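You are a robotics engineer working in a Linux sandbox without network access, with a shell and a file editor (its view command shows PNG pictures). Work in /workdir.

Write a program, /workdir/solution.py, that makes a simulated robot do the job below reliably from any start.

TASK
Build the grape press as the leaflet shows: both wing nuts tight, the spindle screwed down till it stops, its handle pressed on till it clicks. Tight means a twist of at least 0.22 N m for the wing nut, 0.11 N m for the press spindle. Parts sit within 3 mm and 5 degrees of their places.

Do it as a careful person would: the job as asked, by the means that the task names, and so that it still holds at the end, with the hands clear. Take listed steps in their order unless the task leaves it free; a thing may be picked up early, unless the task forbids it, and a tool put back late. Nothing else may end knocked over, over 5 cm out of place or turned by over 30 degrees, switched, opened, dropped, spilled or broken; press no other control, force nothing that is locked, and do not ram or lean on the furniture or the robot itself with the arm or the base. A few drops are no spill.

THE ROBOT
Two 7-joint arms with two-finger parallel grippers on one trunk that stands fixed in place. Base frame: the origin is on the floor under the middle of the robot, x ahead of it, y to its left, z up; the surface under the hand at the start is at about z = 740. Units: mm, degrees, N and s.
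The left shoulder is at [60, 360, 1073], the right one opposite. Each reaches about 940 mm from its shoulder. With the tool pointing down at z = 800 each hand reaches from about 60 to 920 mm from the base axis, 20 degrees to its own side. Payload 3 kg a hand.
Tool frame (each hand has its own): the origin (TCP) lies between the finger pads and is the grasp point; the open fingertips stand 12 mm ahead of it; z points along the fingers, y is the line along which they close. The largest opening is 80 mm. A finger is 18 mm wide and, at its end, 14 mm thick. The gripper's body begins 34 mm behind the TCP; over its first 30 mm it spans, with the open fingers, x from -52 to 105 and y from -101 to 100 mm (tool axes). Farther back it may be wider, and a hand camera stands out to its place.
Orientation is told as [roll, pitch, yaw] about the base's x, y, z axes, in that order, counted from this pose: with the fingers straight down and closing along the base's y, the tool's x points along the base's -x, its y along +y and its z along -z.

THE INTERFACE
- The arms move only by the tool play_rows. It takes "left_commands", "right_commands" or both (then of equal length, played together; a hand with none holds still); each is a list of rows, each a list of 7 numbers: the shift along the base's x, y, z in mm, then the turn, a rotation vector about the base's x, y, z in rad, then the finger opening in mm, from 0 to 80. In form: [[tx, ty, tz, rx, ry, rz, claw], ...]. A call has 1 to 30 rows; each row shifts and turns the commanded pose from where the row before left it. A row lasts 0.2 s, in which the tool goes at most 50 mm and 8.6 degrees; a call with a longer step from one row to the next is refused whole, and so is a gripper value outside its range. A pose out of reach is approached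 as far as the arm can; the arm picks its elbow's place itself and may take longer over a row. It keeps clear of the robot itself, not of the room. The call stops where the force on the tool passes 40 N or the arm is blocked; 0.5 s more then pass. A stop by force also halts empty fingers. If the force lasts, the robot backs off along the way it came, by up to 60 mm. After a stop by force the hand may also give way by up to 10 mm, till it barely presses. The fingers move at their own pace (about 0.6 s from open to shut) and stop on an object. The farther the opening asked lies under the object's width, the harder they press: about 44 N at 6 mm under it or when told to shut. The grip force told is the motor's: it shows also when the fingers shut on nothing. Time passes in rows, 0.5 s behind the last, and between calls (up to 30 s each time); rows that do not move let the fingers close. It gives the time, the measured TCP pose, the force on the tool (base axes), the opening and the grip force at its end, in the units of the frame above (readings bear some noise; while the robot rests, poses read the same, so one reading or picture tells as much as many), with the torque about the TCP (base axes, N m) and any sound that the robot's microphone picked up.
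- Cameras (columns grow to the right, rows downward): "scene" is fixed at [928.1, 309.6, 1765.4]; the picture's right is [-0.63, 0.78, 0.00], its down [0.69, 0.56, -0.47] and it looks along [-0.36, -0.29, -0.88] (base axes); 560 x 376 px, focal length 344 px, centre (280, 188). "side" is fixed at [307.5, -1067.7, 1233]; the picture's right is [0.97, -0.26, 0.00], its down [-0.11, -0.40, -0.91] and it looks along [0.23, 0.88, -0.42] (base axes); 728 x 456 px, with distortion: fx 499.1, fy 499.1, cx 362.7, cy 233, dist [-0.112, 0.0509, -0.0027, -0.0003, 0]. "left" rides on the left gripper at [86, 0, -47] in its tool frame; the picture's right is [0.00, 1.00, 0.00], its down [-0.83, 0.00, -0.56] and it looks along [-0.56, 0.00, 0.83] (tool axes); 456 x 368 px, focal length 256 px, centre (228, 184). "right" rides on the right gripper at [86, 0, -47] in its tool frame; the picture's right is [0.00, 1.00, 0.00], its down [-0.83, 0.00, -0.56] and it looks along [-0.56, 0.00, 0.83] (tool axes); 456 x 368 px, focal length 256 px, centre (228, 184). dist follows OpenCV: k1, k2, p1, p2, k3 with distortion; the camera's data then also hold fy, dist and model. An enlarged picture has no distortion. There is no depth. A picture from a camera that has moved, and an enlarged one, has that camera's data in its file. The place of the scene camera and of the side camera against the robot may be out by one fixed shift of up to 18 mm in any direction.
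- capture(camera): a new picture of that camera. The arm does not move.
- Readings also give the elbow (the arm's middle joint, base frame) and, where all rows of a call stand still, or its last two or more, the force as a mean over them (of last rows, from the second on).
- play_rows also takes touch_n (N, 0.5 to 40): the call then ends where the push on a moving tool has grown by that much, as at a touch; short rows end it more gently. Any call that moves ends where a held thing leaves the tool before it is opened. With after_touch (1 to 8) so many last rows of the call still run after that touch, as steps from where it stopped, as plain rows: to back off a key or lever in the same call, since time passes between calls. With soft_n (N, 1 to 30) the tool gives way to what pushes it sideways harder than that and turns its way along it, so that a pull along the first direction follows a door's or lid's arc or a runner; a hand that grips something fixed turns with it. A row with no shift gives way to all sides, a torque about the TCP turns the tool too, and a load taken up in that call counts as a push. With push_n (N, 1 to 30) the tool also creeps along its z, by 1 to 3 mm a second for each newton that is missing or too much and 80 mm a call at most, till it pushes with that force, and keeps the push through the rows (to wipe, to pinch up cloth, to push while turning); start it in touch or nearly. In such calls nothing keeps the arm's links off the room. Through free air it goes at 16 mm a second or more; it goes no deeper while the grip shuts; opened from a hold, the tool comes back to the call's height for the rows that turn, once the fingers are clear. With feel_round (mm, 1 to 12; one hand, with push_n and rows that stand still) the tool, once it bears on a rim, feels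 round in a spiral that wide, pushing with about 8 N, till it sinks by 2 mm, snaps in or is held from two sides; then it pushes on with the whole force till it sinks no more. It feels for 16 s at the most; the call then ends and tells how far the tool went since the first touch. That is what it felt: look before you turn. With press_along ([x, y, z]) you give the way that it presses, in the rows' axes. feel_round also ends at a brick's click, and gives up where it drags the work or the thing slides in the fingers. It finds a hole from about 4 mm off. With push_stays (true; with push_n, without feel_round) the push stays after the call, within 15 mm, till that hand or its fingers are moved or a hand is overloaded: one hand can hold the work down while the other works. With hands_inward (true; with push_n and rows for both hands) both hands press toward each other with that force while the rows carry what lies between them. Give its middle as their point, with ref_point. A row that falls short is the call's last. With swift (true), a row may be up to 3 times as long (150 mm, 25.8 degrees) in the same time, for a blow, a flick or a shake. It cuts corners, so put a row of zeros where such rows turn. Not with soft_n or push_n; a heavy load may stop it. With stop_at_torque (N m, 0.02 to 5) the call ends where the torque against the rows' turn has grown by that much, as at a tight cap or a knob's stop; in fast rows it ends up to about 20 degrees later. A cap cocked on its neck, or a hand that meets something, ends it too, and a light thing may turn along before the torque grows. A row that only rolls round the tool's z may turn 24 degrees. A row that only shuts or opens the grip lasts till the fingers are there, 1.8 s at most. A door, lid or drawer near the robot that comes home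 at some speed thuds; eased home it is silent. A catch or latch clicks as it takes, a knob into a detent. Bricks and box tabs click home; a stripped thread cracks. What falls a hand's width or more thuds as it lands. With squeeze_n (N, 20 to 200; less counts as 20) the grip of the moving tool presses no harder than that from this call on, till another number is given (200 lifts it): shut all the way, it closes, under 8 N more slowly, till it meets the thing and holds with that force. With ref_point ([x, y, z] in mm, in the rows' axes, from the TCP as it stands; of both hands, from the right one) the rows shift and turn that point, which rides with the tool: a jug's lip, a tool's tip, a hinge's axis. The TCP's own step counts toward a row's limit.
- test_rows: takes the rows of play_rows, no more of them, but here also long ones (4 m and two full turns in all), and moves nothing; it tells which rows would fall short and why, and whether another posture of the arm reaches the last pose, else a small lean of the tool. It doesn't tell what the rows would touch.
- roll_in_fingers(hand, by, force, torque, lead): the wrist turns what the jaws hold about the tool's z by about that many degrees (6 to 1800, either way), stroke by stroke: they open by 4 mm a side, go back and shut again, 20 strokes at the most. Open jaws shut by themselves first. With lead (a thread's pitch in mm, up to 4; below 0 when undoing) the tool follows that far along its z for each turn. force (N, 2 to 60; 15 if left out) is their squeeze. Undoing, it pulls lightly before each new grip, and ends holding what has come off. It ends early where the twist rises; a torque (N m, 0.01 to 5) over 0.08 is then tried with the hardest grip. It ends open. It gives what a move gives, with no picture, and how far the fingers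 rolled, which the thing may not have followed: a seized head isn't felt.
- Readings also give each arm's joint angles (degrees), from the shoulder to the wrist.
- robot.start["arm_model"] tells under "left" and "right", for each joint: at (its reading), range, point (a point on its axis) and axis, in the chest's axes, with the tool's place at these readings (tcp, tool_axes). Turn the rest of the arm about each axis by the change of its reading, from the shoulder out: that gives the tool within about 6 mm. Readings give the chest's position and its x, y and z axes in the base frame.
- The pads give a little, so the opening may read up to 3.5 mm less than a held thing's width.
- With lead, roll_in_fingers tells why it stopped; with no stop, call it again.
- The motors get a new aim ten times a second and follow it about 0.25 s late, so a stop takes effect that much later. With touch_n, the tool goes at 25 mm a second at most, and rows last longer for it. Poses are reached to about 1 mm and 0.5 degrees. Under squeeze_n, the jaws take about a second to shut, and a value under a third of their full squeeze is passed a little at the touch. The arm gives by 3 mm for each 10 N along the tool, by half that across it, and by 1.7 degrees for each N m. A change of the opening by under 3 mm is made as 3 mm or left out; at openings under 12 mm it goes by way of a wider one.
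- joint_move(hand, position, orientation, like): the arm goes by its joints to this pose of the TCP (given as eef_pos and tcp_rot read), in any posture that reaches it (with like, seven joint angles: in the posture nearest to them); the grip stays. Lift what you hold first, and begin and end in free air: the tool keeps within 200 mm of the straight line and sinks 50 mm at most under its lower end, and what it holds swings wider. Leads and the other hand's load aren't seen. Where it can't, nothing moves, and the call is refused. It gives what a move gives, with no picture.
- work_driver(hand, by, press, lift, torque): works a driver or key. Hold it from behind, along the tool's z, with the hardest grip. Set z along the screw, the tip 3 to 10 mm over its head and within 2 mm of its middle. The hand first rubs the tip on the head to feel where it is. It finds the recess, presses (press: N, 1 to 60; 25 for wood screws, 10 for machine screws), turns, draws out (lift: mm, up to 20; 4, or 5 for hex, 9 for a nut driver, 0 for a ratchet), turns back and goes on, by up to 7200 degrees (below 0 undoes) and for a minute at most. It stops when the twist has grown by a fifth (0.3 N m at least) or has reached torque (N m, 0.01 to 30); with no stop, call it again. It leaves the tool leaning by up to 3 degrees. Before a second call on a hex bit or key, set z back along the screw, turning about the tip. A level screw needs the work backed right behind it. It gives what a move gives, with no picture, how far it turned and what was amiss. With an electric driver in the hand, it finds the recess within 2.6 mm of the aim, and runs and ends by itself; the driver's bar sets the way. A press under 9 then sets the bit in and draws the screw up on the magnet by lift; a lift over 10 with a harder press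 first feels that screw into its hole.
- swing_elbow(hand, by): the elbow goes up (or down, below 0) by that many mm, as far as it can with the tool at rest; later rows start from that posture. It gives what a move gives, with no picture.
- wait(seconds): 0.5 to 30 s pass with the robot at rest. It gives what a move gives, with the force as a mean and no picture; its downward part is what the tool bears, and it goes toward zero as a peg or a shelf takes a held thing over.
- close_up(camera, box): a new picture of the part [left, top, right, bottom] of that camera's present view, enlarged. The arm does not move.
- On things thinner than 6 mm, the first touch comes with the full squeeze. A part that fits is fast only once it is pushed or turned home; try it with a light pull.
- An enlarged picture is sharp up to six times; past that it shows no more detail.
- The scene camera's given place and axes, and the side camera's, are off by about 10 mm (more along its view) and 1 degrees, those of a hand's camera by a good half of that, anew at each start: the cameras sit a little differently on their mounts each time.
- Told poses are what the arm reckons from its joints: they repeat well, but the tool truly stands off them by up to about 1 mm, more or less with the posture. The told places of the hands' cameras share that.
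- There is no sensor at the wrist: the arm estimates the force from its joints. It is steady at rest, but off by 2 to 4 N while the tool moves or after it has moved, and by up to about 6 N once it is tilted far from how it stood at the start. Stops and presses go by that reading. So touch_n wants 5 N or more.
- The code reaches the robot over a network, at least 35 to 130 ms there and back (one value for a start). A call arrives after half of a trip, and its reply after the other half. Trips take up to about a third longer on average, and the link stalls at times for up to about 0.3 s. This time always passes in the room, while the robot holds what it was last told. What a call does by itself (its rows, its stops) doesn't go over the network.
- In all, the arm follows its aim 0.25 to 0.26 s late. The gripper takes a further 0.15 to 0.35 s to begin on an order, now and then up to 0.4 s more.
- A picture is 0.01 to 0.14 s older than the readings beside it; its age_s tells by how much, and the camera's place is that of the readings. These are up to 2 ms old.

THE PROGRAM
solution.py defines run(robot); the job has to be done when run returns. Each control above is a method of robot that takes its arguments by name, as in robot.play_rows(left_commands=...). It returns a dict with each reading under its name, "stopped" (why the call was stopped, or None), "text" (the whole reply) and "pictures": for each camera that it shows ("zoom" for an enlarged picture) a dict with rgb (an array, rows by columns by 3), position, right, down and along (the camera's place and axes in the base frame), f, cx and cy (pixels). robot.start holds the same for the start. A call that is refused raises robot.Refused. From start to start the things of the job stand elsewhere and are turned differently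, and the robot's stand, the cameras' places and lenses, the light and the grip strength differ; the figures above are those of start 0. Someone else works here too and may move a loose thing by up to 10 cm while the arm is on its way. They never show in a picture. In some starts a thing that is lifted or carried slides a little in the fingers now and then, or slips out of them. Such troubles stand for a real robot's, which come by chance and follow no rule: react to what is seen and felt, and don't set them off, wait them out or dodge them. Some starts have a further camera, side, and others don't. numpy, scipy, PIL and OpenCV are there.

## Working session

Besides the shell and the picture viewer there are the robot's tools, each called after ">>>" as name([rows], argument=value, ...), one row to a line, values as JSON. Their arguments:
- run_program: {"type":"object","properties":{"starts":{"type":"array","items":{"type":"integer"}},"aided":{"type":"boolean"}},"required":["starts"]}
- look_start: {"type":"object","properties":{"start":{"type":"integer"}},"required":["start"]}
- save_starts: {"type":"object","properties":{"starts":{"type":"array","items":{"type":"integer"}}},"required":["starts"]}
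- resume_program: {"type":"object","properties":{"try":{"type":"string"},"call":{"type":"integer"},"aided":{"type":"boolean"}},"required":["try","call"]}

Start 0 reads:
clock: 0.0
left_eef_pos: [512.2, 105.5, 1090.8]
left_tcp_rot: [0.0, 0.0, -0.1]
left_force: [0.0, 0.0, 0.0]
left_ft_torque: [0.0, 0.0, 0.0]
left_finger_gap: 80.0
left_grip_force: 0.1
left_joint angles: [23.6, -5.8, 5.6, 122.3, 0.6, 63.5, 28.8]
left_elbow: [102.8, 333.1, 1395.9]
right_eef_pos: [597.7, -307.7, 1080.2]
right_tcp_rot: [0.0, 0.0, 0.0]
right_force: [0.0, 0.0, 0.0]
right_ft_torque: [0.0, 0.0, 0.0]
right_finger_gap: 80.0
right_grip_force: 0.0
right_joint angles: [4.2, -1.6, 1.4, 119.1, 0.0, 62.5, 5.5]
right_elbow: [132.9, -353.0, 1391.0]
chest position: [-0.1, 0.1, 1073.1]
chest axes: [[1.0, -0.0002, 0.0], [0.0002, 1.0, 0.0], [0.0, 0.0, 1.0]]
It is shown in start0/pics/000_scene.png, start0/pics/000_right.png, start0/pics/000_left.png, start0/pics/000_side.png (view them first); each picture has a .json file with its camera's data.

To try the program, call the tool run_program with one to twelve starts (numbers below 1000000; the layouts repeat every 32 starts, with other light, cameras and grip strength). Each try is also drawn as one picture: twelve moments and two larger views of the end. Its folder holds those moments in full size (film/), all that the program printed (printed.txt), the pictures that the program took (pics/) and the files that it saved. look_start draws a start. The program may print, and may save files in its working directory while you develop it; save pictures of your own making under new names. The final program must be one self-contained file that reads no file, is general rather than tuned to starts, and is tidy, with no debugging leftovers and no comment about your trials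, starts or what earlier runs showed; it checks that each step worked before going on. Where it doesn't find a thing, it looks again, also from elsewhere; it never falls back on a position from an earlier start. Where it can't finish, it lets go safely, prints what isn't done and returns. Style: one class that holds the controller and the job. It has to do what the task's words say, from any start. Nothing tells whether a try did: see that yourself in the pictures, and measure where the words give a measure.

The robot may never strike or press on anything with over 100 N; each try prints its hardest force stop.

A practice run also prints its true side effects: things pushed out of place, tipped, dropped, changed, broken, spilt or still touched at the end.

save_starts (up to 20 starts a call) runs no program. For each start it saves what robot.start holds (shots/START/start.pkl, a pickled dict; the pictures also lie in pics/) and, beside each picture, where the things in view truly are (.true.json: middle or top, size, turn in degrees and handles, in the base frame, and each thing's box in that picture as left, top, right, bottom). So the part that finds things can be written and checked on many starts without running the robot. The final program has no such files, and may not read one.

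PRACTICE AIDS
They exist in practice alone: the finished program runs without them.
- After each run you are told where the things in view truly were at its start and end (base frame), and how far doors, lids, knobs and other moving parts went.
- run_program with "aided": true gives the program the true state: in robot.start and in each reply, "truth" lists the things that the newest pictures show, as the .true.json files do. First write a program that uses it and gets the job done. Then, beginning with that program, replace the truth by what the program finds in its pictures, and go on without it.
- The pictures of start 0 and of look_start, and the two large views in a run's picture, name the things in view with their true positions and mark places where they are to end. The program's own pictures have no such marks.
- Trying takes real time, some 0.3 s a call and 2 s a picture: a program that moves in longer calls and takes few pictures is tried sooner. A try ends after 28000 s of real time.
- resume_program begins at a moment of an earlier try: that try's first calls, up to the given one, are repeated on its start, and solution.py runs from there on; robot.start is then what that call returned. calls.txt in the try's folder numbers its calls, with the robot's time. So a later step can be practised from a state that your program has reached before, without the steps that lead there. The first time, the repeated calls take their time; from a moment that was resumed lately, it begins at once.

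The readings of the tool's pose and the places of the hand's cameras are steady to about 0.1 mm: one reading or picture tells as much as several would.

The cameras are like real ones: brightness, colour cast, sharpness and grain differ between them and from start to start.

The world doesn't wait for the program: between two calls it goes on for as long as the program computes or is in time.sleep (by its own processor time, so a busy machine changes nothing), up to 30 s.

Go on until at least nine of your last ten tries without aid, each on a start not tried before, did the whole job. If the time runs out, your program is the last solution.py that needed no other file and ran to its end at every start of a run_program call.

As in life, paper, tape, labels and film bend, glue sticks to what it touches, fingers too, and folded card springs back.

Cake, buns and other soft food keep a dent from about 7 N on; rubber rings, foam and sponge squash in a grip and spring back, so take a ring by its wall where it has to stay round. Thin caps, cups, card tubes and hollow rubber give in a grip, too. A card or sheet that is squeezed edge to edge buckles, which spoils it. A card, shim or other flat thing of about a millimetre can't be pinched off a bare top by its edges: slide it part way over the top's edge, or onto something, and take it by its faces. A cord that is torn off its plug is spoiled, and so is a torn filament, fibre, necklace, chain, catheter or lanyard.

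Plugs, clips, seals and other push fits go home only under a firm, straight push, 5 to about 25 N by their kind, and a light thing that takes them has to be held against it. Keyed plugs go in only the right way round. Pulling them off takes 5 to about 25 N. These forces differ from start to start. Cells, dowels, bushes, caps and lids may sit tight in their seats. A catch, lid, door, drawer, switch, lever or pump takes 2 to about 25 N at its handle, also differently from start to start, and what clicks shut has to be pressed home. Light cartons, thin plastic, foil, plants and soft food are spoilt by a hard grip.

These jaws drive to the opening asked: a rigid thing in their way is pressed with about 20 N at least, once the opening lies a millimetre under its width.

```bash
cd /workdir; ls -laR . | head -50; cat start0/pics/*.json; nproc; free -g; python3 -c "import sys,cv2,scipy,numpy;print(sys.version,cv2.__version__,scipy.__version__,numpy.__version__)"
```

```text
.:
total 16
drwxr-xr-x  4 agent agent 4096 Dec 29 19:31 .
drwxr-xr-x 22 root  root  4096 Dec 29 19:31 ..
drwxr-xr-x  2 agent agent 4096 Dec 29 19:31 pics
drwxr-xr-x  3 agent agent 4096 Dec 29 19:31 start0

./pics:
total 8
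drwxr-xr-x 2 agent agent 4096 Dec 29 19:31 .
drwxr-xr-x 4 agent agent 4096 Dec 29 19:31 ..

./start0:
total 12
drwxr-xr-x 3 agent agent 4096 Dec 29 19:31 .
drwxr-xr-x 4 agent agent 4096 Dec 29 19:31 ..
drwxr-xr-x 2 agent agent 4096 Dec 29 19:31 pics

./start0/pics:
total 1308
drwxr-xr-x 2 agent agent   4096 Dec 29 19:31 .
drwxr-xr-x 3 agent agent   4096 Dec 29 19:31 ..
-rw-r--r-- 1 agent agent    194 Jan  1  1970 000_left.json
-rw-r--r-- 1 agent agent 232499 Jan  1  1970 000_left.png
-rw-r--r-- 1 agent agent    192 Jan  1  1970 000_right.json
-rw-r--r-- 1 agent agent 199767 Jan  1  1970 000_right.png
-rw-r--r-- 1 agent agent    196 Jan  1  1970 000_scene.json
-rw-r--r-- 1 agent agent 367493 Jan  1  1970 000_scene.png
-rw-r--r-- 1 agent agent    276 Jan  1  1970 000_side.json
-rw-r--r-- 1 agent agent 511934 Jan  1  1970 000_side.png
{"position": [426.3, 106.3, 1138.1], "right": [0.0022, 1.0, 0.0012], "down": [0.8269, -0.0024, 0.5623], "along": [0.5623, -0.0002, -0.8269], "f": 256.3, "cx": 228.0, "cy": 184.0, "age_s": 0.028}{"position": [511.6, -307.3, 1126.8], "right": [0.0016, 1.0, 0.001], "down": [0.827, -0.0018, 0.5623], "along": [0.5623, -0.0001, -0.827], "f": 256.3, "cx": 228.0, "cy": 184.0, "age_s": 0.017}{"position": [928.1, 309.6, 1765.4], "right": [-0.6284, 0.7779, 0.0], "down": [0.6874, 0.5553, -0.4681], "along": [-0.3641, -0.2942, -0.8837], "f": 343.5, "cx": 280.0, "cy": 188.0, "age_s": 0.035}{"position": [307.5, -1067.7, 1233.0], "right": [0.9661, -0.258, 0.0], "down": [-0.1079, -0.4041, -0.9083], "along": [0.2343, 0.8776, -0.4183], "f": 499.1, "cx": 362.7, "cy": 233.0, "fy": 499.1, "dist": [-0.112, 0.0509, -0.0027, -0.0003, 0], "model": "radial", "age_s": 0.019}2
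               total        used        free      shared  buff/cache   available
Mem:               3           0           3           0           0           3
Swap:              0           0           0
3.13.15 (main, Aug  5 2026, 12:25:43) [GCC 15.3.0] 4.12.0 1.16.1 2.3.5
```

View /workdir/start0/pics/000_scene.png

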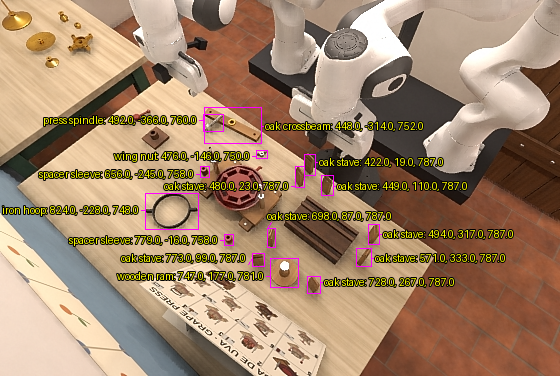

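View /workdir/start0/pics/000_right.png

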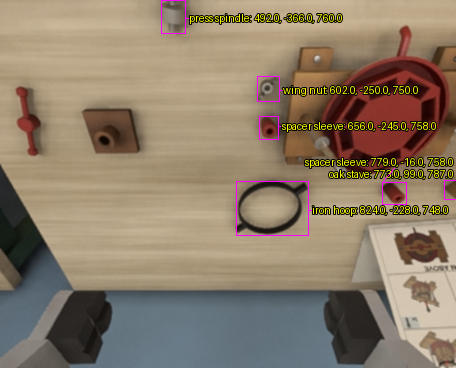

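View /workdir/start0/pics/000_left.png

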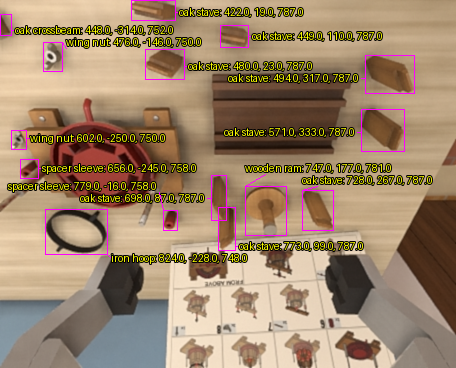

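View /workdir/start0/pics/000_side.png

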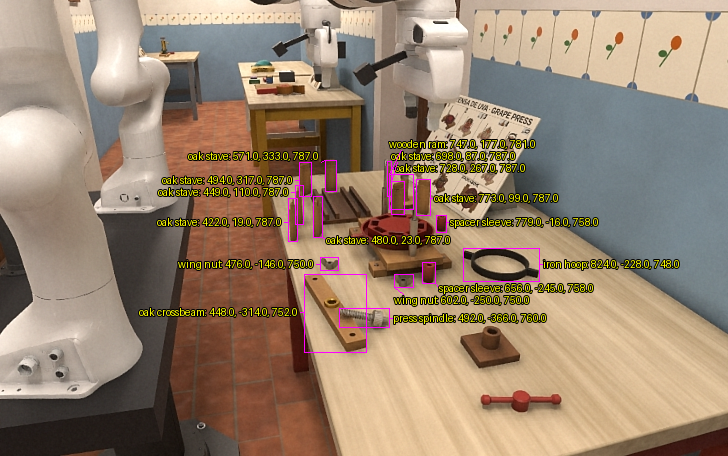

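>>> save_starts(starts=[0,1,2,3,4,5,6,7,8,9,10,11,12,13,14,15])

```text
shots/0: start.pkl, pics/000_scene.true.json, pics/000_right.true.json, pics/000_left.true.json, pics/000_side.true.json
shots/1: start.pkl, pics/000_scene.true.json, pics/000_right.true.json, pics/000_left.true.json, pics/000_side.true.json
shots/2: start.pkl, pics/000_scene.true.json, pics/000_right.true.json, pics/000_left.true.json, pics/000_side.true.json
shots/3: start.pkl, pics/000_scene.true.json, pics/000_right.true.json, pics/000_left.true.json, pics/000_side.true.json
shots/4: start.pkl, pics/000_scene.true.json, pics/000_right.true.json, pics/000_left.true.json, pics/000_side.true.json
shots/5: start.pkl, pics/000_scene.true.json, pics/000_right.true.json, pics/000_left.true.json, pics/000_side.true.json
shots/6: start.pkl, pics/000_scene.true.json, pics/000_right.true.json, pics/000_left.true.json, pics/000_side.true.json
shots/7: start.pkl, pics/000_scene.true.json, pics/000_right.true.json, pics/000_left.true.json, pics/000_side.true.json
shots/8: start.pkl, pics/000_scene.true.json, pics/000_right.true.json, pics/000_left.true.json, pics/000_side.true.json
shots/9: start.pkl, pics/000_scene.true.json, pics/000_right.true.json, pics/000_left.true.json, pics/000_side.true.json
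shots/10: start.pkl, pics/000_scene.true.json, pics/000_right.true.json, pics/000_left.true.json, pics/000_side.true.json
shots/11: start.pkl, pics/000_scene.true.json, pics/000_right.true.json, pics/000_left.true.json, pics/000_side.true.json
shots/12: start.pkl, pics/000_scene.true.json, pics/000_right.true.json, pics/000_left.true.json, pics/000_side.true.json
shots/13: start.pkl, pics/000_scene.true.json, pics/000_right.true.json, pics/000_left.true.json, pics/000_side.true.json
shots/14: start.pkl, pics/000_scene.true.json, pics/000_right.true.json, pics/000_left.true.json, pics/000_side.true.json
shots/15: start.pkl, pics/000_scene.true.json, pics/000_right.true.json, pics/000_left.true.json, pics/000_side.true.json
```

>>> look_start(start=1)

```text
clock: 0.0
left_eef_pos: [527.9, 343.2, 1082.9]
left_tcp_rot: [0.0, -0.1, 0.1]
left_force: [0.0, 0.0, 0.0]
left_ft_torque: [0.0, 0.0, 0.0]
left_finger_gap: 80.0
left_grip_force: 0.0
left_joint angles: [0.8, -14.1, 1.1, 132.5, 0.4, 61.5, 1.8]
left_elbow: [62.9, 357.9, 1399.8]
right_eef_pos: [583.2, -166.2, 1084.6]
right_tcp_rot: [0.0, 0.0, 0.0]
right_force: [0.0, 0.0, 0.0]
right_ft_torque: [0.0, 0.0, 0.0]
right_finger_gap: 80.0
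right_grip_force: 0.1
right_joint angles: [16.2, 1.2, 4.2, 115.0, -0.1, 63.8, 20.4]
right_elbow: [144.0, -329.1, 1386.9]
chest position: [-0.1, -0.0, 1073.1]
chest axes: [[1.0, -0.0002, 0.0], [0.0002, 1.0, 0.0], [0.0, 0.0, 1.0]]
pictures: runs/002_start1/pics/000_scene.png, runs/002_start1/pics/000_right.png, runs/002_start1/pics/000_left.png, runs/002_start1/pics/000_side.png
```

```bash
cd /workdir; ls shots/0/pics; cat shots/0/pics/000_scene.true.json; echo; cat shots/0/pics/000_right.true.json; python3 -c "
import pickle
s=pickle.load(open('shots/0/start.pkl','rb'))
for k,v in s.items():
    if k=='pictures':
        for c,p in v.items(): print(c,{a:(b if a!='rgb' else b.shape) for a,b in p.items()})
    else: print(k,repr(v))
"
```

```text
000_left.json
000_left.png
000_left.true.json
000_right.json
000_right.png
000_right.true.json
000_scene.json
000_scene.png
000_scene.true.json
000_side.json
000_side.png
000_side.true.json
{"time_s": 0.0, "things": [{"name": "oak stave", "centre": [728.0, 267.0, 787.0], "size": [30.0, 14.0, 95.0], "yaw": -107.0, "tilt": 0, "foot_top_z": [740.0, 835.0], "box": [307, 276, 320, 293]}, {"name": "oak stave", "centre": [571.0, 333.0, 787.0], "size": [30.0, 14.0, 95.0], "yaw": 1.0, "tilt": 0, "foot_top_z": [740.0, 835.0], "box": [356, 248, 371, 266]}, {"name": "oak stave", "centre": [480.0, 23.0, 787.0], "size": [30.0, 14.0, 95.0], "yaw": 68.0, "tilt": 0, "foot_top_z": [740.0, 835.0], "box": [295, 166, 304, 187]}, {"name": "oak stave", "centre": [494.0, 317.0, 787.0], "size": [30.0, 14.0, 95.0], "yaw": 36.0, "tilt": 0, "foot_top_z": [740.0, 835.0], "box": [368, 224, 379, 244]}, {"name": "oak stave", "centre": [449.0, 110.0, 787.0], "size": [30.0, 14.0, 95.0], "yaw": 80.0, "tilt": 0, "foot_top_z": [740.0, 835.0], "box": [321, 175, 333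, 195]}, {"name": "oak stave", "centre": [773.0, 99.0, 787.0], "size": [30.0, 14.0, 95.0], "yaw": -43.0, "tilt": 0, "foot_top_z": [740.0, 835.0], "box": [252, 253, 264, 266]}, {"name": "oak stave", "centre": [422.0, 19.0, 787.0], "size": [30.0, 14.0, 95.0], "yaw": -101.0, "tilt": 0, "foot_top_z": [740.0, 835.0], "box": [304, 154, 315, 175]}, {"name": "oak stave", "centre": [698.0, 87.0, 787.0], "size": [30.0, 14.0, 95.0], "yaw": 23.0, "tilt": 0, "foot_top_z": [740.0, 835.0], "box": [267, 228, 275, 247]}, {"name": "wooden ram", "centre": [747.0, 177.0, 781.0], "size": [82.0, 82.0, 82.0], "yaw": -173.0, "tilt": 0, "foot_top_z": [740.0, 822.0], "box": [270, 258, 298, 287]}, {"name": "iron hoop", "centre": [824.0, -228.0, 748.0], "size": [120.0, 164.0, 16.0], "yaw": 42.0, "tilt": 0, "foot_top_z": [740.0, 756.0], "box": [145, 193, 198, 229]}, {"name": "spacer sleeve", "centre": [779.0, -16.0, 758.0], "size": [23.0, 23.0, 36.0], "yaw": -32.0, "tilt": 0, "foot_top_z": [740.0, 776.0], "box": [224, 234, 233, 245]}, {"name": "spacer sleeve", "centre": [656.0, -245.0, 758.0], "size": [23.0, 23.0, 36.0], "yaw": -83.0, "tilt": 0, "foot_top_z": [740.0, 776.0], "box": [200, 166, 209, 177]}, {"name": "oak crossbeam", "centre": [448.0, -314.0, 752.0], "size": [232.0, 34.0, 24.0], "yaw": -82.0, "tilt": 0, "foot_top_z": [740.0, 764.0], "box": [204, 107, 261, 143]}, {"name": "wing nut", "centre": [476.0, -146.0, 750.0], "size": [38.0, 18.0, 21.0], "yaw": -31.0, "tilt": 0, "foot_top_z": [740.0, 761.0], "box": [256, 150, 267, 158]}, {"name": "wing nut", "centre": [602.0, -250.0, 750.0], "size": [38.0, 18.0, 21.0], "yaw": 140.0, "tilt": 0, "foot_top_z": [740.0, 761.0]}, {"name": "press spindle", "centre": [492.0, -366.0, 760.0], "size": [27.0, 27.0, 86.0], "yaw": -56.0, "tilt": 104, "foot_top_z":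 [734.0, 786.0], "box": [203, 114, 223, 131]}]}
{"time_s": 0.0, "things": [{"name": "oak stave", "centre": [728.0, 267.0, 787.0], "size": [30.0, 14.0, 95.0], "yaw": -107.0, "tilt": 0, "foot_top_z": [740.0, 835.0]}, {"name": "oak stave", "centre": [571.0, 333.0, 787.0], "size": [30.0, 14.0, 95.0], "yaw": 1.0, "tilt": 0, "foot_top_z": [740.0, 835.0]}, {"name": "oak stave", "centre": [480.0, 23.0, 787.0], "size": [30.0, 14.0, 95.0], "yaw": 68.0, "tilt": 0, "foot_top_z": [740.0, 835.0]}, {"name": "oak stave", "centre": [494.0, 317.0, 787.0], "size": [30.0, 14.0, 95.0], "yaw": 36.0, "tilt": 0, "foot_top_z": [740.0, 835.0]}, {"name": "oak stave", "centre": [449.0, 110.0, 787.0], "size": [30.0, 14.0, 95.0], "yaw": 80.0, "tilt": 0, "foot_top_z": [740.0, 835.0]}, {"name": "oak stave", "centre": [773.0, 99.0, 787.0], "size": [30.0, 14.0, 95.0], "yaw": -43.0, "tilt": 0, "foot_top_z": [740.0, 835.0], "box": [444, 180, 456, 199]}, {"name": "oak stave", "centre": [422.0, 19.0, 787.0], "size": [30.0, 14.0, 95.0], "yaw": -101.0, "tilt": 0, "foot_top_z": [740.0, 835.0]}, {"name": "oak stave", "centre": [698.0, 87.0, 787.0], "size": [30.0, 14.0, 95.0], "yaw": 23.0, "tilt": 0, "foot_top_z": [740.0, 835.0]}, {"name": "wooden ram", "centre": [747.0, 177.0, 781.0], "size": [82.0, 82.0, 82.0], "yaw": -173.0, "tilt": 0, "foot_top_z": [740.0, 822.0]}, {"name": "iron hoop", "centre": [824.0, -228.0, 748.0], "size": [120.0, 164.0, 16.0], "yaw": 42.0, "tilt": 0, "foot_top_z": [740.0, 756.0], "box": [236, 181, 308, 235]}, {"name": "spacer sleeve", "centre": [779.0, -16.0, 758.0], "size": [23.0, 23.0, 36.0], "yaw": -32.0, "tilt": 0, "foot_top_z": [740.0, 776.0], "box": [382, 182, 406, 204]}, {"name": "spacer sleeve", "centre": [656.0, -245.0, 758.0], "size": [23.0, 23.0, 36.0], "yaw": -83.0, "tilt":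 0, "foot_top_z": [740.0, 776.0], "box": [259, 116, 278, 139]}, {"name": "oak crossbeam", "centre": [448.0, -314.0, 752.0], "size": [232.0, 34.0, 24.0], "yaw": -82.0, "tilt": 0, "foot_top_z": [740.0, 764.0]}, {"name": "wing nut", "centre": [476.0, -146.0, 750.0], "size": [38.0, 18.0, 21.0], "yaw": -31.0, "tilt": 0, "foot_top_z": [740.0, 761.0]}, {"name": "wing nut", "centre": [602.0, -250.0, 750.0], "size": [38.0, 18.0, 21.0], "yaw": 140.0, "tilt": 0, "foot_top_z": [740.0, 761.0], "box": [257, 76, 279, 101]}, {"name": "press spindle", "centre": [492.0, -366.0, 760.0], "size": [27.0, 27.0, 86.0], "yaw": -56.0, "tilt": 104, "foot_top_z": [734.0, 786.0], "box": [161, 0, 185, 33]}]}stopped None
text 'clock: 0.0\nleft_eef_pos: [512.2, 105.5, 1090.8]\nleft_tcp_rot: [0.0, 0.0, -0.1]\nleft_force: [0.0, 0.0, 0.0]\nleft_ft_torque: [0.0, 0.0, 0.0]\nleft_finger_gap: 80.0\nleft_grip_force: 0.1\nleft_joint angles: [23.6, -5.8, 5.6, 122.3, 0.6, 63.5, 28.8]\nleft_elbow: [102.8, 333.1, 1395.9]\nright_eef_pos: [597.7, -307.7, 1080.2]\nright_tcp_rot: [0.0, 0.0, 0.0]\nright_force: [0.0, 0.0, 0.0]\nright_ft_torque: [0.0, 0.0, 0.0]\nright_finger_gap: 80.0\nright_grip_force: 0.0\nright_joint angles: [4.2, -1.6, 1.4, 119.1, 0.0, 62.5, 5.5]\nright_elbow: [132.9, -353.0, 1391.0]\nchest position: [-0.1, 0.1, 1073.1]\nchest axes: [[1.0, -0.0002, 0.0], [0.0002, 1.0, 0.0], [0.0, 0.0, 1.0]]'
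clock 0.0
left_eef_pos [512.2, 105.5, 1090.8]
left_tcp_rot [0.0, 0.0, -0.1]
left_force [0.0, 0.0, 0.0]
left_ft_torque [0.0, 0.0, 0.0]
left_finger_gap 80.0
left_grip_force 0.1
left_joint angles [23.6, -5.8, 5.6, 122.3, 0.6, 63.5, 28.8]
left_elbow [102.8, 333.1, 1395.9]
right_eef_pos [597.7, -307.7, 1080.2]
right_tcp_rot [0.0, 0.0, 0.0]
right_force [0.0, 0.0, 0.0]
right_ft_torque [0.0, 0.0, 0.0]
right_finger_gap 80.0
right_grip_force 0.0
right_joint angles [4.2, -1.6, 1.4, 119.1, 0.0, 62.5, 5.5]
right_elbow [132.9, -353.0, 1391.0]
chest position [-0.1, 0.1, 1073.1]
chest axes [[1.0, -0.0002, 0.0], [0.0002, 1.0, 0.0], [0.0, 0.0, 1.0]]
scene {'position': array([ 928.1,  309.6, 1765.4]), 'right': array([-0.6284,  0.7779,  0.    ]), 'down': array([ 0.6874,  0.5553, -0.4681]), 'along': array([-0.3641, -0.2942, -0.8837]), 'f': 343.5, 'cx': 280.0, 'cy': 188.0, 'age_s': 0.035, 'rgb': (376, 560, 3)}
right {'position': array([ 511.6, -307.3, 1126.8]), 'right': array([0.0016, 1.    , 0.001 ]), 'down': array([ 0.827 , -0.0018,  0.5623]), 'along': array([ 5.623e-01, -1.000e-04, -8.270e-01]), 'f': 256.3, 'cx': 228.0, 'cy': 184.0, 'age_s': 0.017, 'rgb': (368, 456, 3)}
left {'position': array([ 426.3,  106.3, 1138.1]), 'right': array([0.0022, 1.    , 0.0012]), 'down': array([ 0.8269, -0.0024,  0.5623]), 'along': array([ 5.623e-01, -2.000e-04, -8.269e-01]), 'f': 256.3, 'cx': 228.0, 'cy': 184.0, 'age_s': 0.028, 'rgb': (368, 456, 3)}
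side {'position': array([  307.5, -1067.7,  1233. ]), 'right': array([ 0.9661, -0.258 ,  0.    ]), 'down': array([-0.1079, -0.4041, -0.9083]), 'along': array([ 0.2343,  0.8776, -0.4183]), 'f': 499.1, 'cx': 362.7, 'cy': 233.0, 'fy': 499.1, 'dist': array([-0.112 ,  0.0509, -0.0027, -0.0003,  0.    ]), 'model': 'radial', 'age_s': 0.019, 'rgb': (456, 728, 3)}
arm_model {'left': {'at': [23.61, -5.78, 5.58, 122.29, 0.62, 63.49, 28.83], 'range': [[-164.0, 164.0], [-99.0, 99.0], [-164.0, 164.0], [6.0, 174.0], [-164.0, 164.0], [-33.0, 179.0], [-209.0, 119.0]], 'point': [[60.0, 360.0, 0.0], [60.0, 360.0, 0.0], [30.8, 372.7, 314.4], [102.5, 332.7, 322.7], [435.2, 148.2, 224.9], [435.2, 148.2, 224.9], [512.2, 105.7, 117.9]], 'axis': [[0.0, 0.0, -1.0], [0.4004, 0.9163, 0.0], [0.0923, -0.0403, -0.9949], [0.4872, 0.8732, 0.0098], [-0.7834, 0.4321, 0.4468], [0.483, 0.8756, 0.0], [0.0003, -0.0002, 1.0]], 'slides': [False, False, False, False, False, False, False], 'tcp': [512.1, 105.7, 17.9], 'tool_axes': [[-1.0, 0.0009, 0.0003], [0.0009, 1.0, 0.0002], [-0.0003, 0.0002, -1.0]]}, 'right': {'at': [4.17, -1.63, 1.39, 119.09, 0.04, 62.55, 5.53], 'range': [[-164.0, 164.0], [-99.0, 99.0], [-164.0, 164.0], [6.0, 174.0], [-164.0, 164.0], [-33.0, 179.0], [-209.0, 119.0]], 'point': [[60.0, -360.0, 0.0], [60.0, -360.0, 0.0], [51.0, -360.7, 315.9], [133.1, -352.7, 318.2], [510.1, -316.0, 214.4], [510.1, -316.0, 214.4], [597.7, -307.6, 107.3]], 'axis': [[0.0, 0.0, 1.0], [-0.0726, 0.9974, 0.0], [-0.0284, -0.0021, 0.9996], [-0.0969, 0.9953, -0.0007], [0.8832, 0.0856, -0.4611], [-0.0966, 0.9953, -0.0001], [-0.0001, -0.0001, -1.0]], 'slides': [False, False, False, False, False, False, False], 'tcp': [597.7, -307.6, 7.3], 'tool_axes': [[-1.0, -0.0002, 0.0001], [-0.0002, 1.0, -0.0001], [-0.0001, -0.0001, -1.0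]]}}
```

View /workdir/runs/002_start1/pics/000_scene.png

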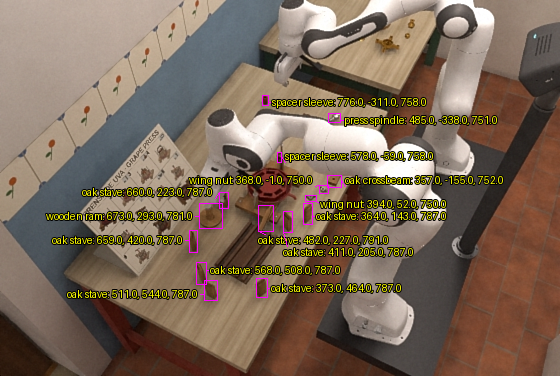

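```bash
cd /workdir; mkdir -p tmp; cat > tools_mont.py <<'E'
import cv2,numpy as np,sys
def mont(files,out,cols,scale=1.0,labels=None):
    ims=[cv2.imread(f) if isinstance(f,str) else f for f in files]
    ims=[cv2.resize(i,None,fx=scale,fy=scale,interpolation=cv2.INTER_AREA if scale<1 else cv2.INTER_CUBIC) for i in ims]
    h=max(i.shape[0] for i in ims);w=max(i.shape[1] for i in ims)
    rows=(len(ims)+cols-1)//cols
    M=np.zeros((rows*h,cols*w,3),np.uint8)
    for k,i in enumerate(ims):
        r,c=divmod(k,cols); M[r*h:r*h+i.shape[0],c*w:c*w+i.shape[1]]=i
        if labels: cv2.putText(M,str(labels[k]),(c*w+3,r*h+14),0,0.5,(0,255,255),1)
    cv2.imwrite(out,M)
if __name__=='__main__':
    mont(sys.argv[4:],sys.argv[1],int(sys.argv[2]),float(sys.argv[3]),[f.split('/')[-1][:12] for f in sys.argv[4:]])
E
python3 -c "
from tools_mont import mont
mont([f'shots/{i}/pics/000_scene.png' for i in range(9)],'tmp/m.png',3,1.0,list(range(9)))
mont([f'shots/{i}/pics/000_{c}.png' for i in range(8) for c in ('right','left')],'tmp/m2.png',4,1.0,[i for i in range(8) for c in (0,1)])
"
```

```text
(no output)
```

View /workdir/tmp/m.png

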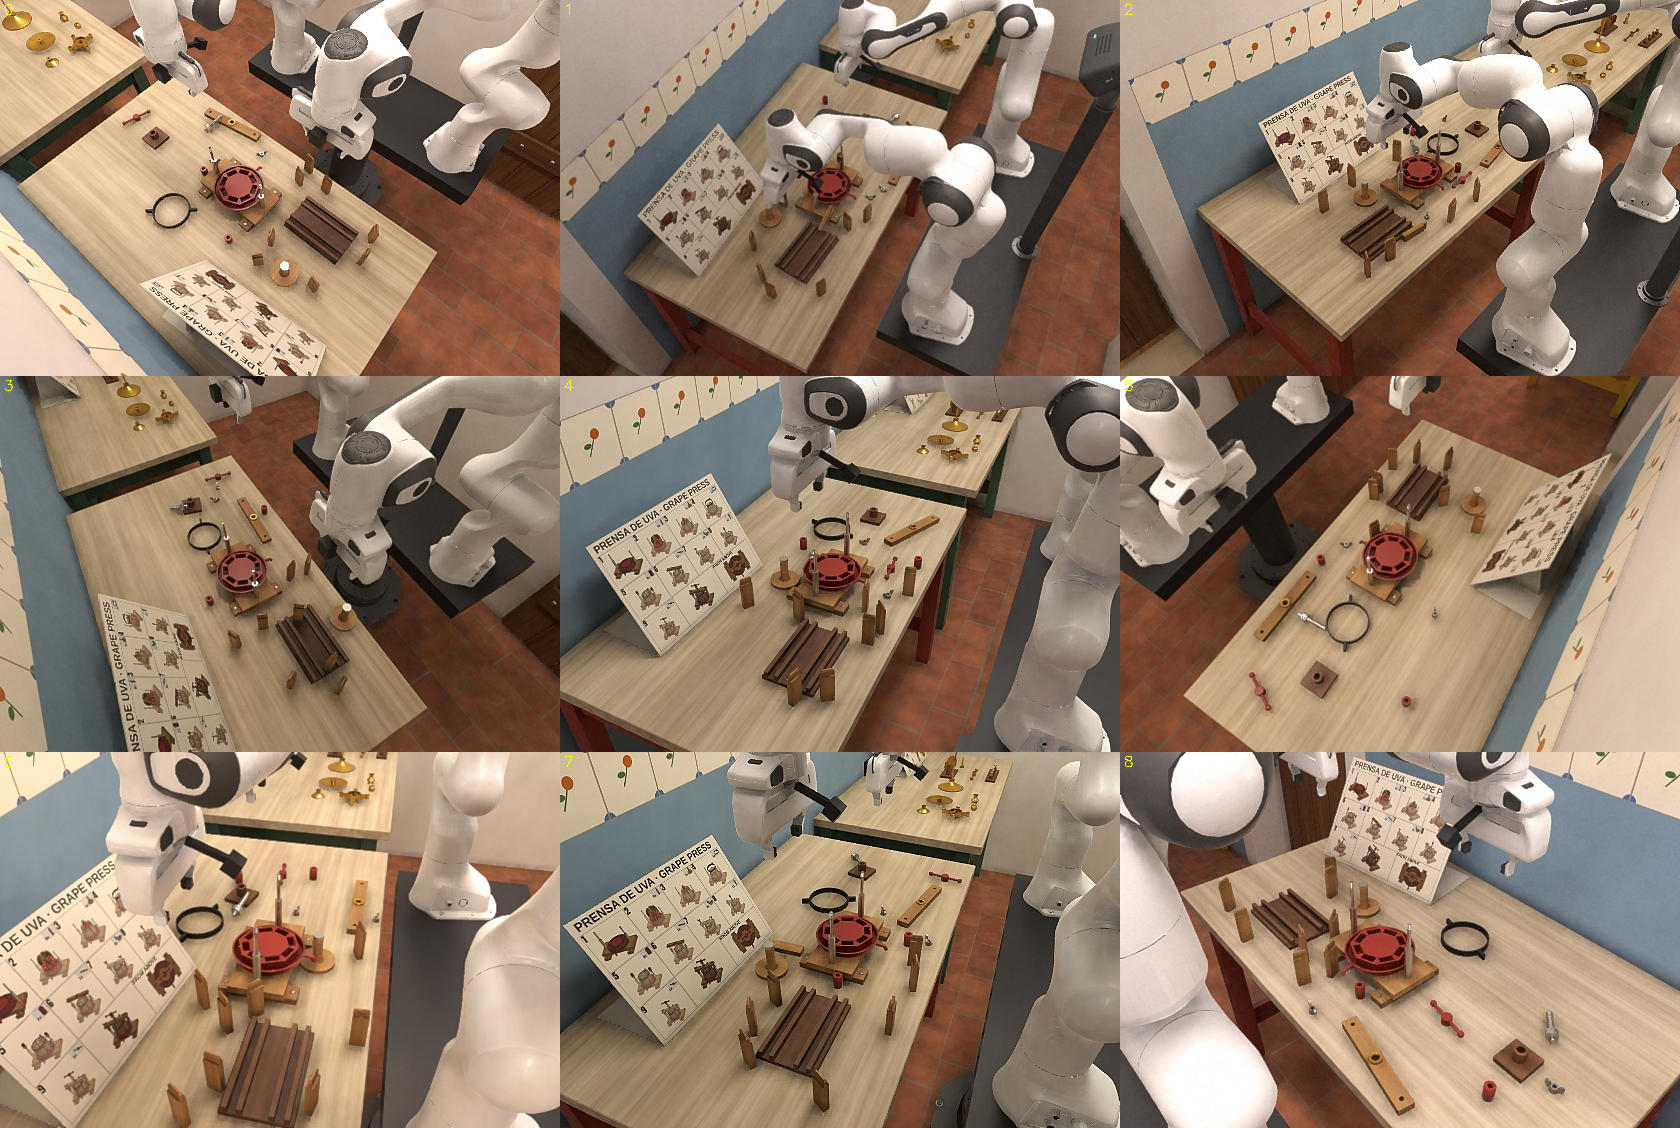

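View /workdir/tmp/m2.png

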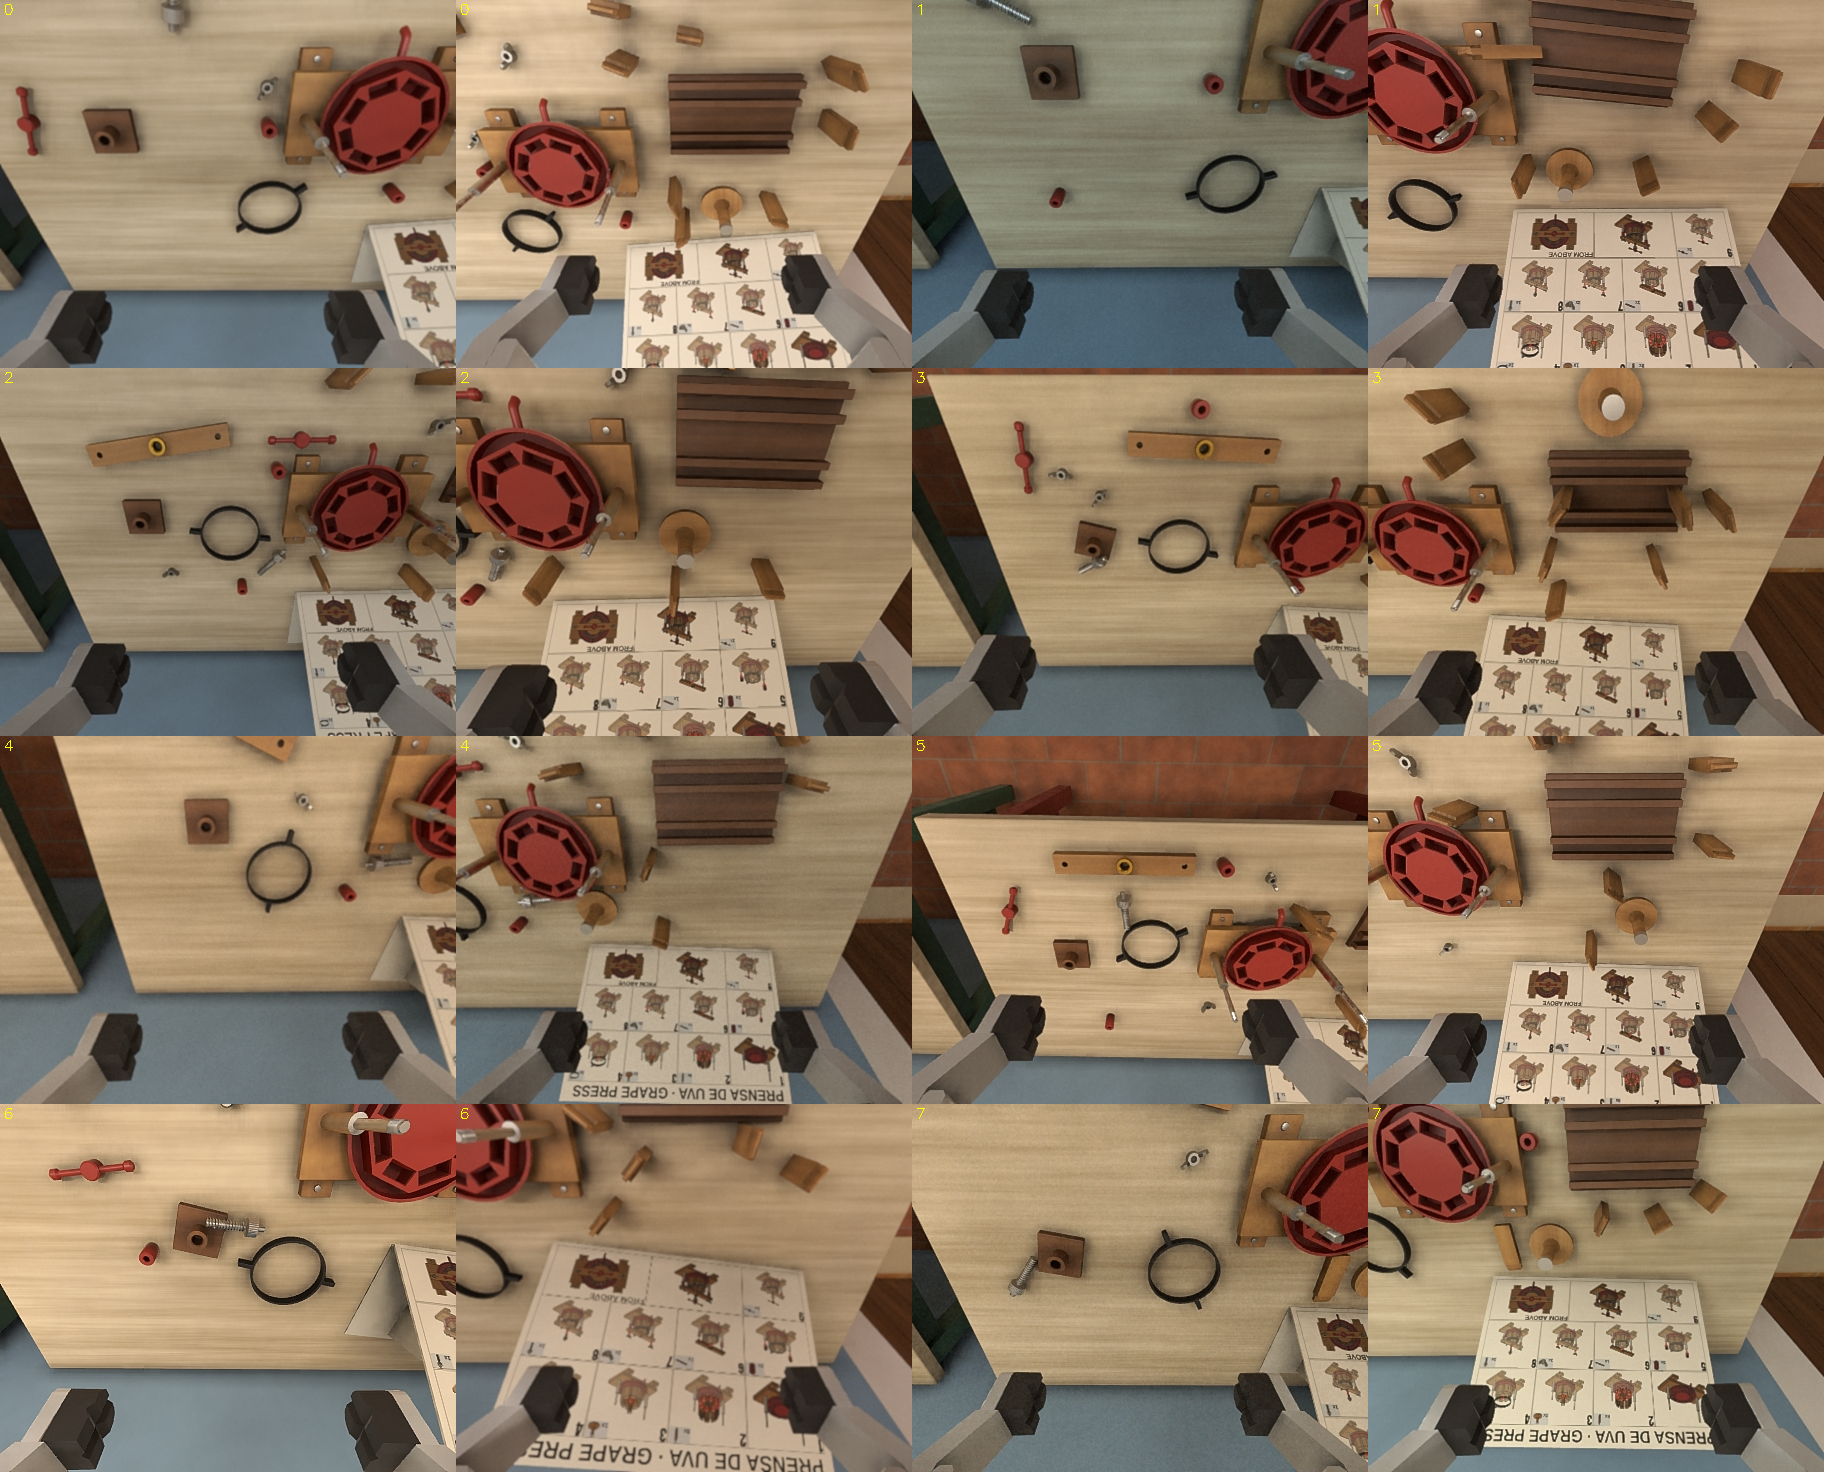

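>>> save_starts(starts=[16,17,18,19,20,21,22,23,24,25,26,27,28,29,30,31])

```text
shots/16: start.pkl, pics/000_scene.true.json, pics/000_right.true.json, pics/000_left.true.json, pics/000_side.true.json
shots/17: start.pkl, pics/000_scene.true.json, pics/000_right.true.json, pics/000_left.true.json, pics/000_side.true.json
shots/18: start.pkl, pics/000_scene.true.json, pics/000_right.true.json, pics/000_left.true.json, pics/000_side.true.json
shots/19: start.pkl, pics/000_scene.true.json, pics/000_right.true.json, pics/000_left.true.json, pics/000_side.true.json
shots/20: start.pkl, pics/000_scene.true.json, pics/000_right.true.json, pics/000_left.true.json, pics/000_side.true.json
shots/21: start.pkl, pics/000_scene.true.json, pics/000_right.true.json, pics/000_left.true.json, pics/000_side.true.json
shots/22: start.pkl, pics/000_scene.true.json, pics/000_right.true.json, pics/000_left.true.json, pics/000_side.true.json
shots/23: start.pkl, pics/000_scene.true.json, pics/000_right.true.json, pics/000_left.true.json, pics/000_side.true.json
shots/24: start.pkl, pics/000_scene.true.json, pics/000_right.true.json, pics/000_left.true.json, pics/000_side.true.json
shots/25: start.pkl, pics/000_scene.true.json, pics/000_right.true.json, pics/000_left.true.json, pics/000_side.true.json
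shots/26: start.pkl, pics/000_scene.true.json, pics/000_right.true.json, pics/000_left.true.json, pics/000_side.true.json
shots/27: start.pkl, pics/000_scene.true.json, pics/000_right.true.json, pics/000_left.true.json, pics/000_side.true.json
shots/28: start.pkl, pics/000_scene.true.json, pics/000_right.true.json, pics/000_left.true.json, pics/000_side.true.json
shots/29: start.pkl, pics/000_scene.true.json, pics/000_right.true.json, pics/000_left.true.json, pics/000_side.true.json
shots/30: start.pkl, pics/000_scene.true.json, pics/000_right.true.json, pics/000_left.true.json, pics/000_side.true.json
shots/31: start.pkl, pics/000_scene.true.json, pics/000_right.true.json, pics/000_left.true.json, pics/000_side.true.json
```

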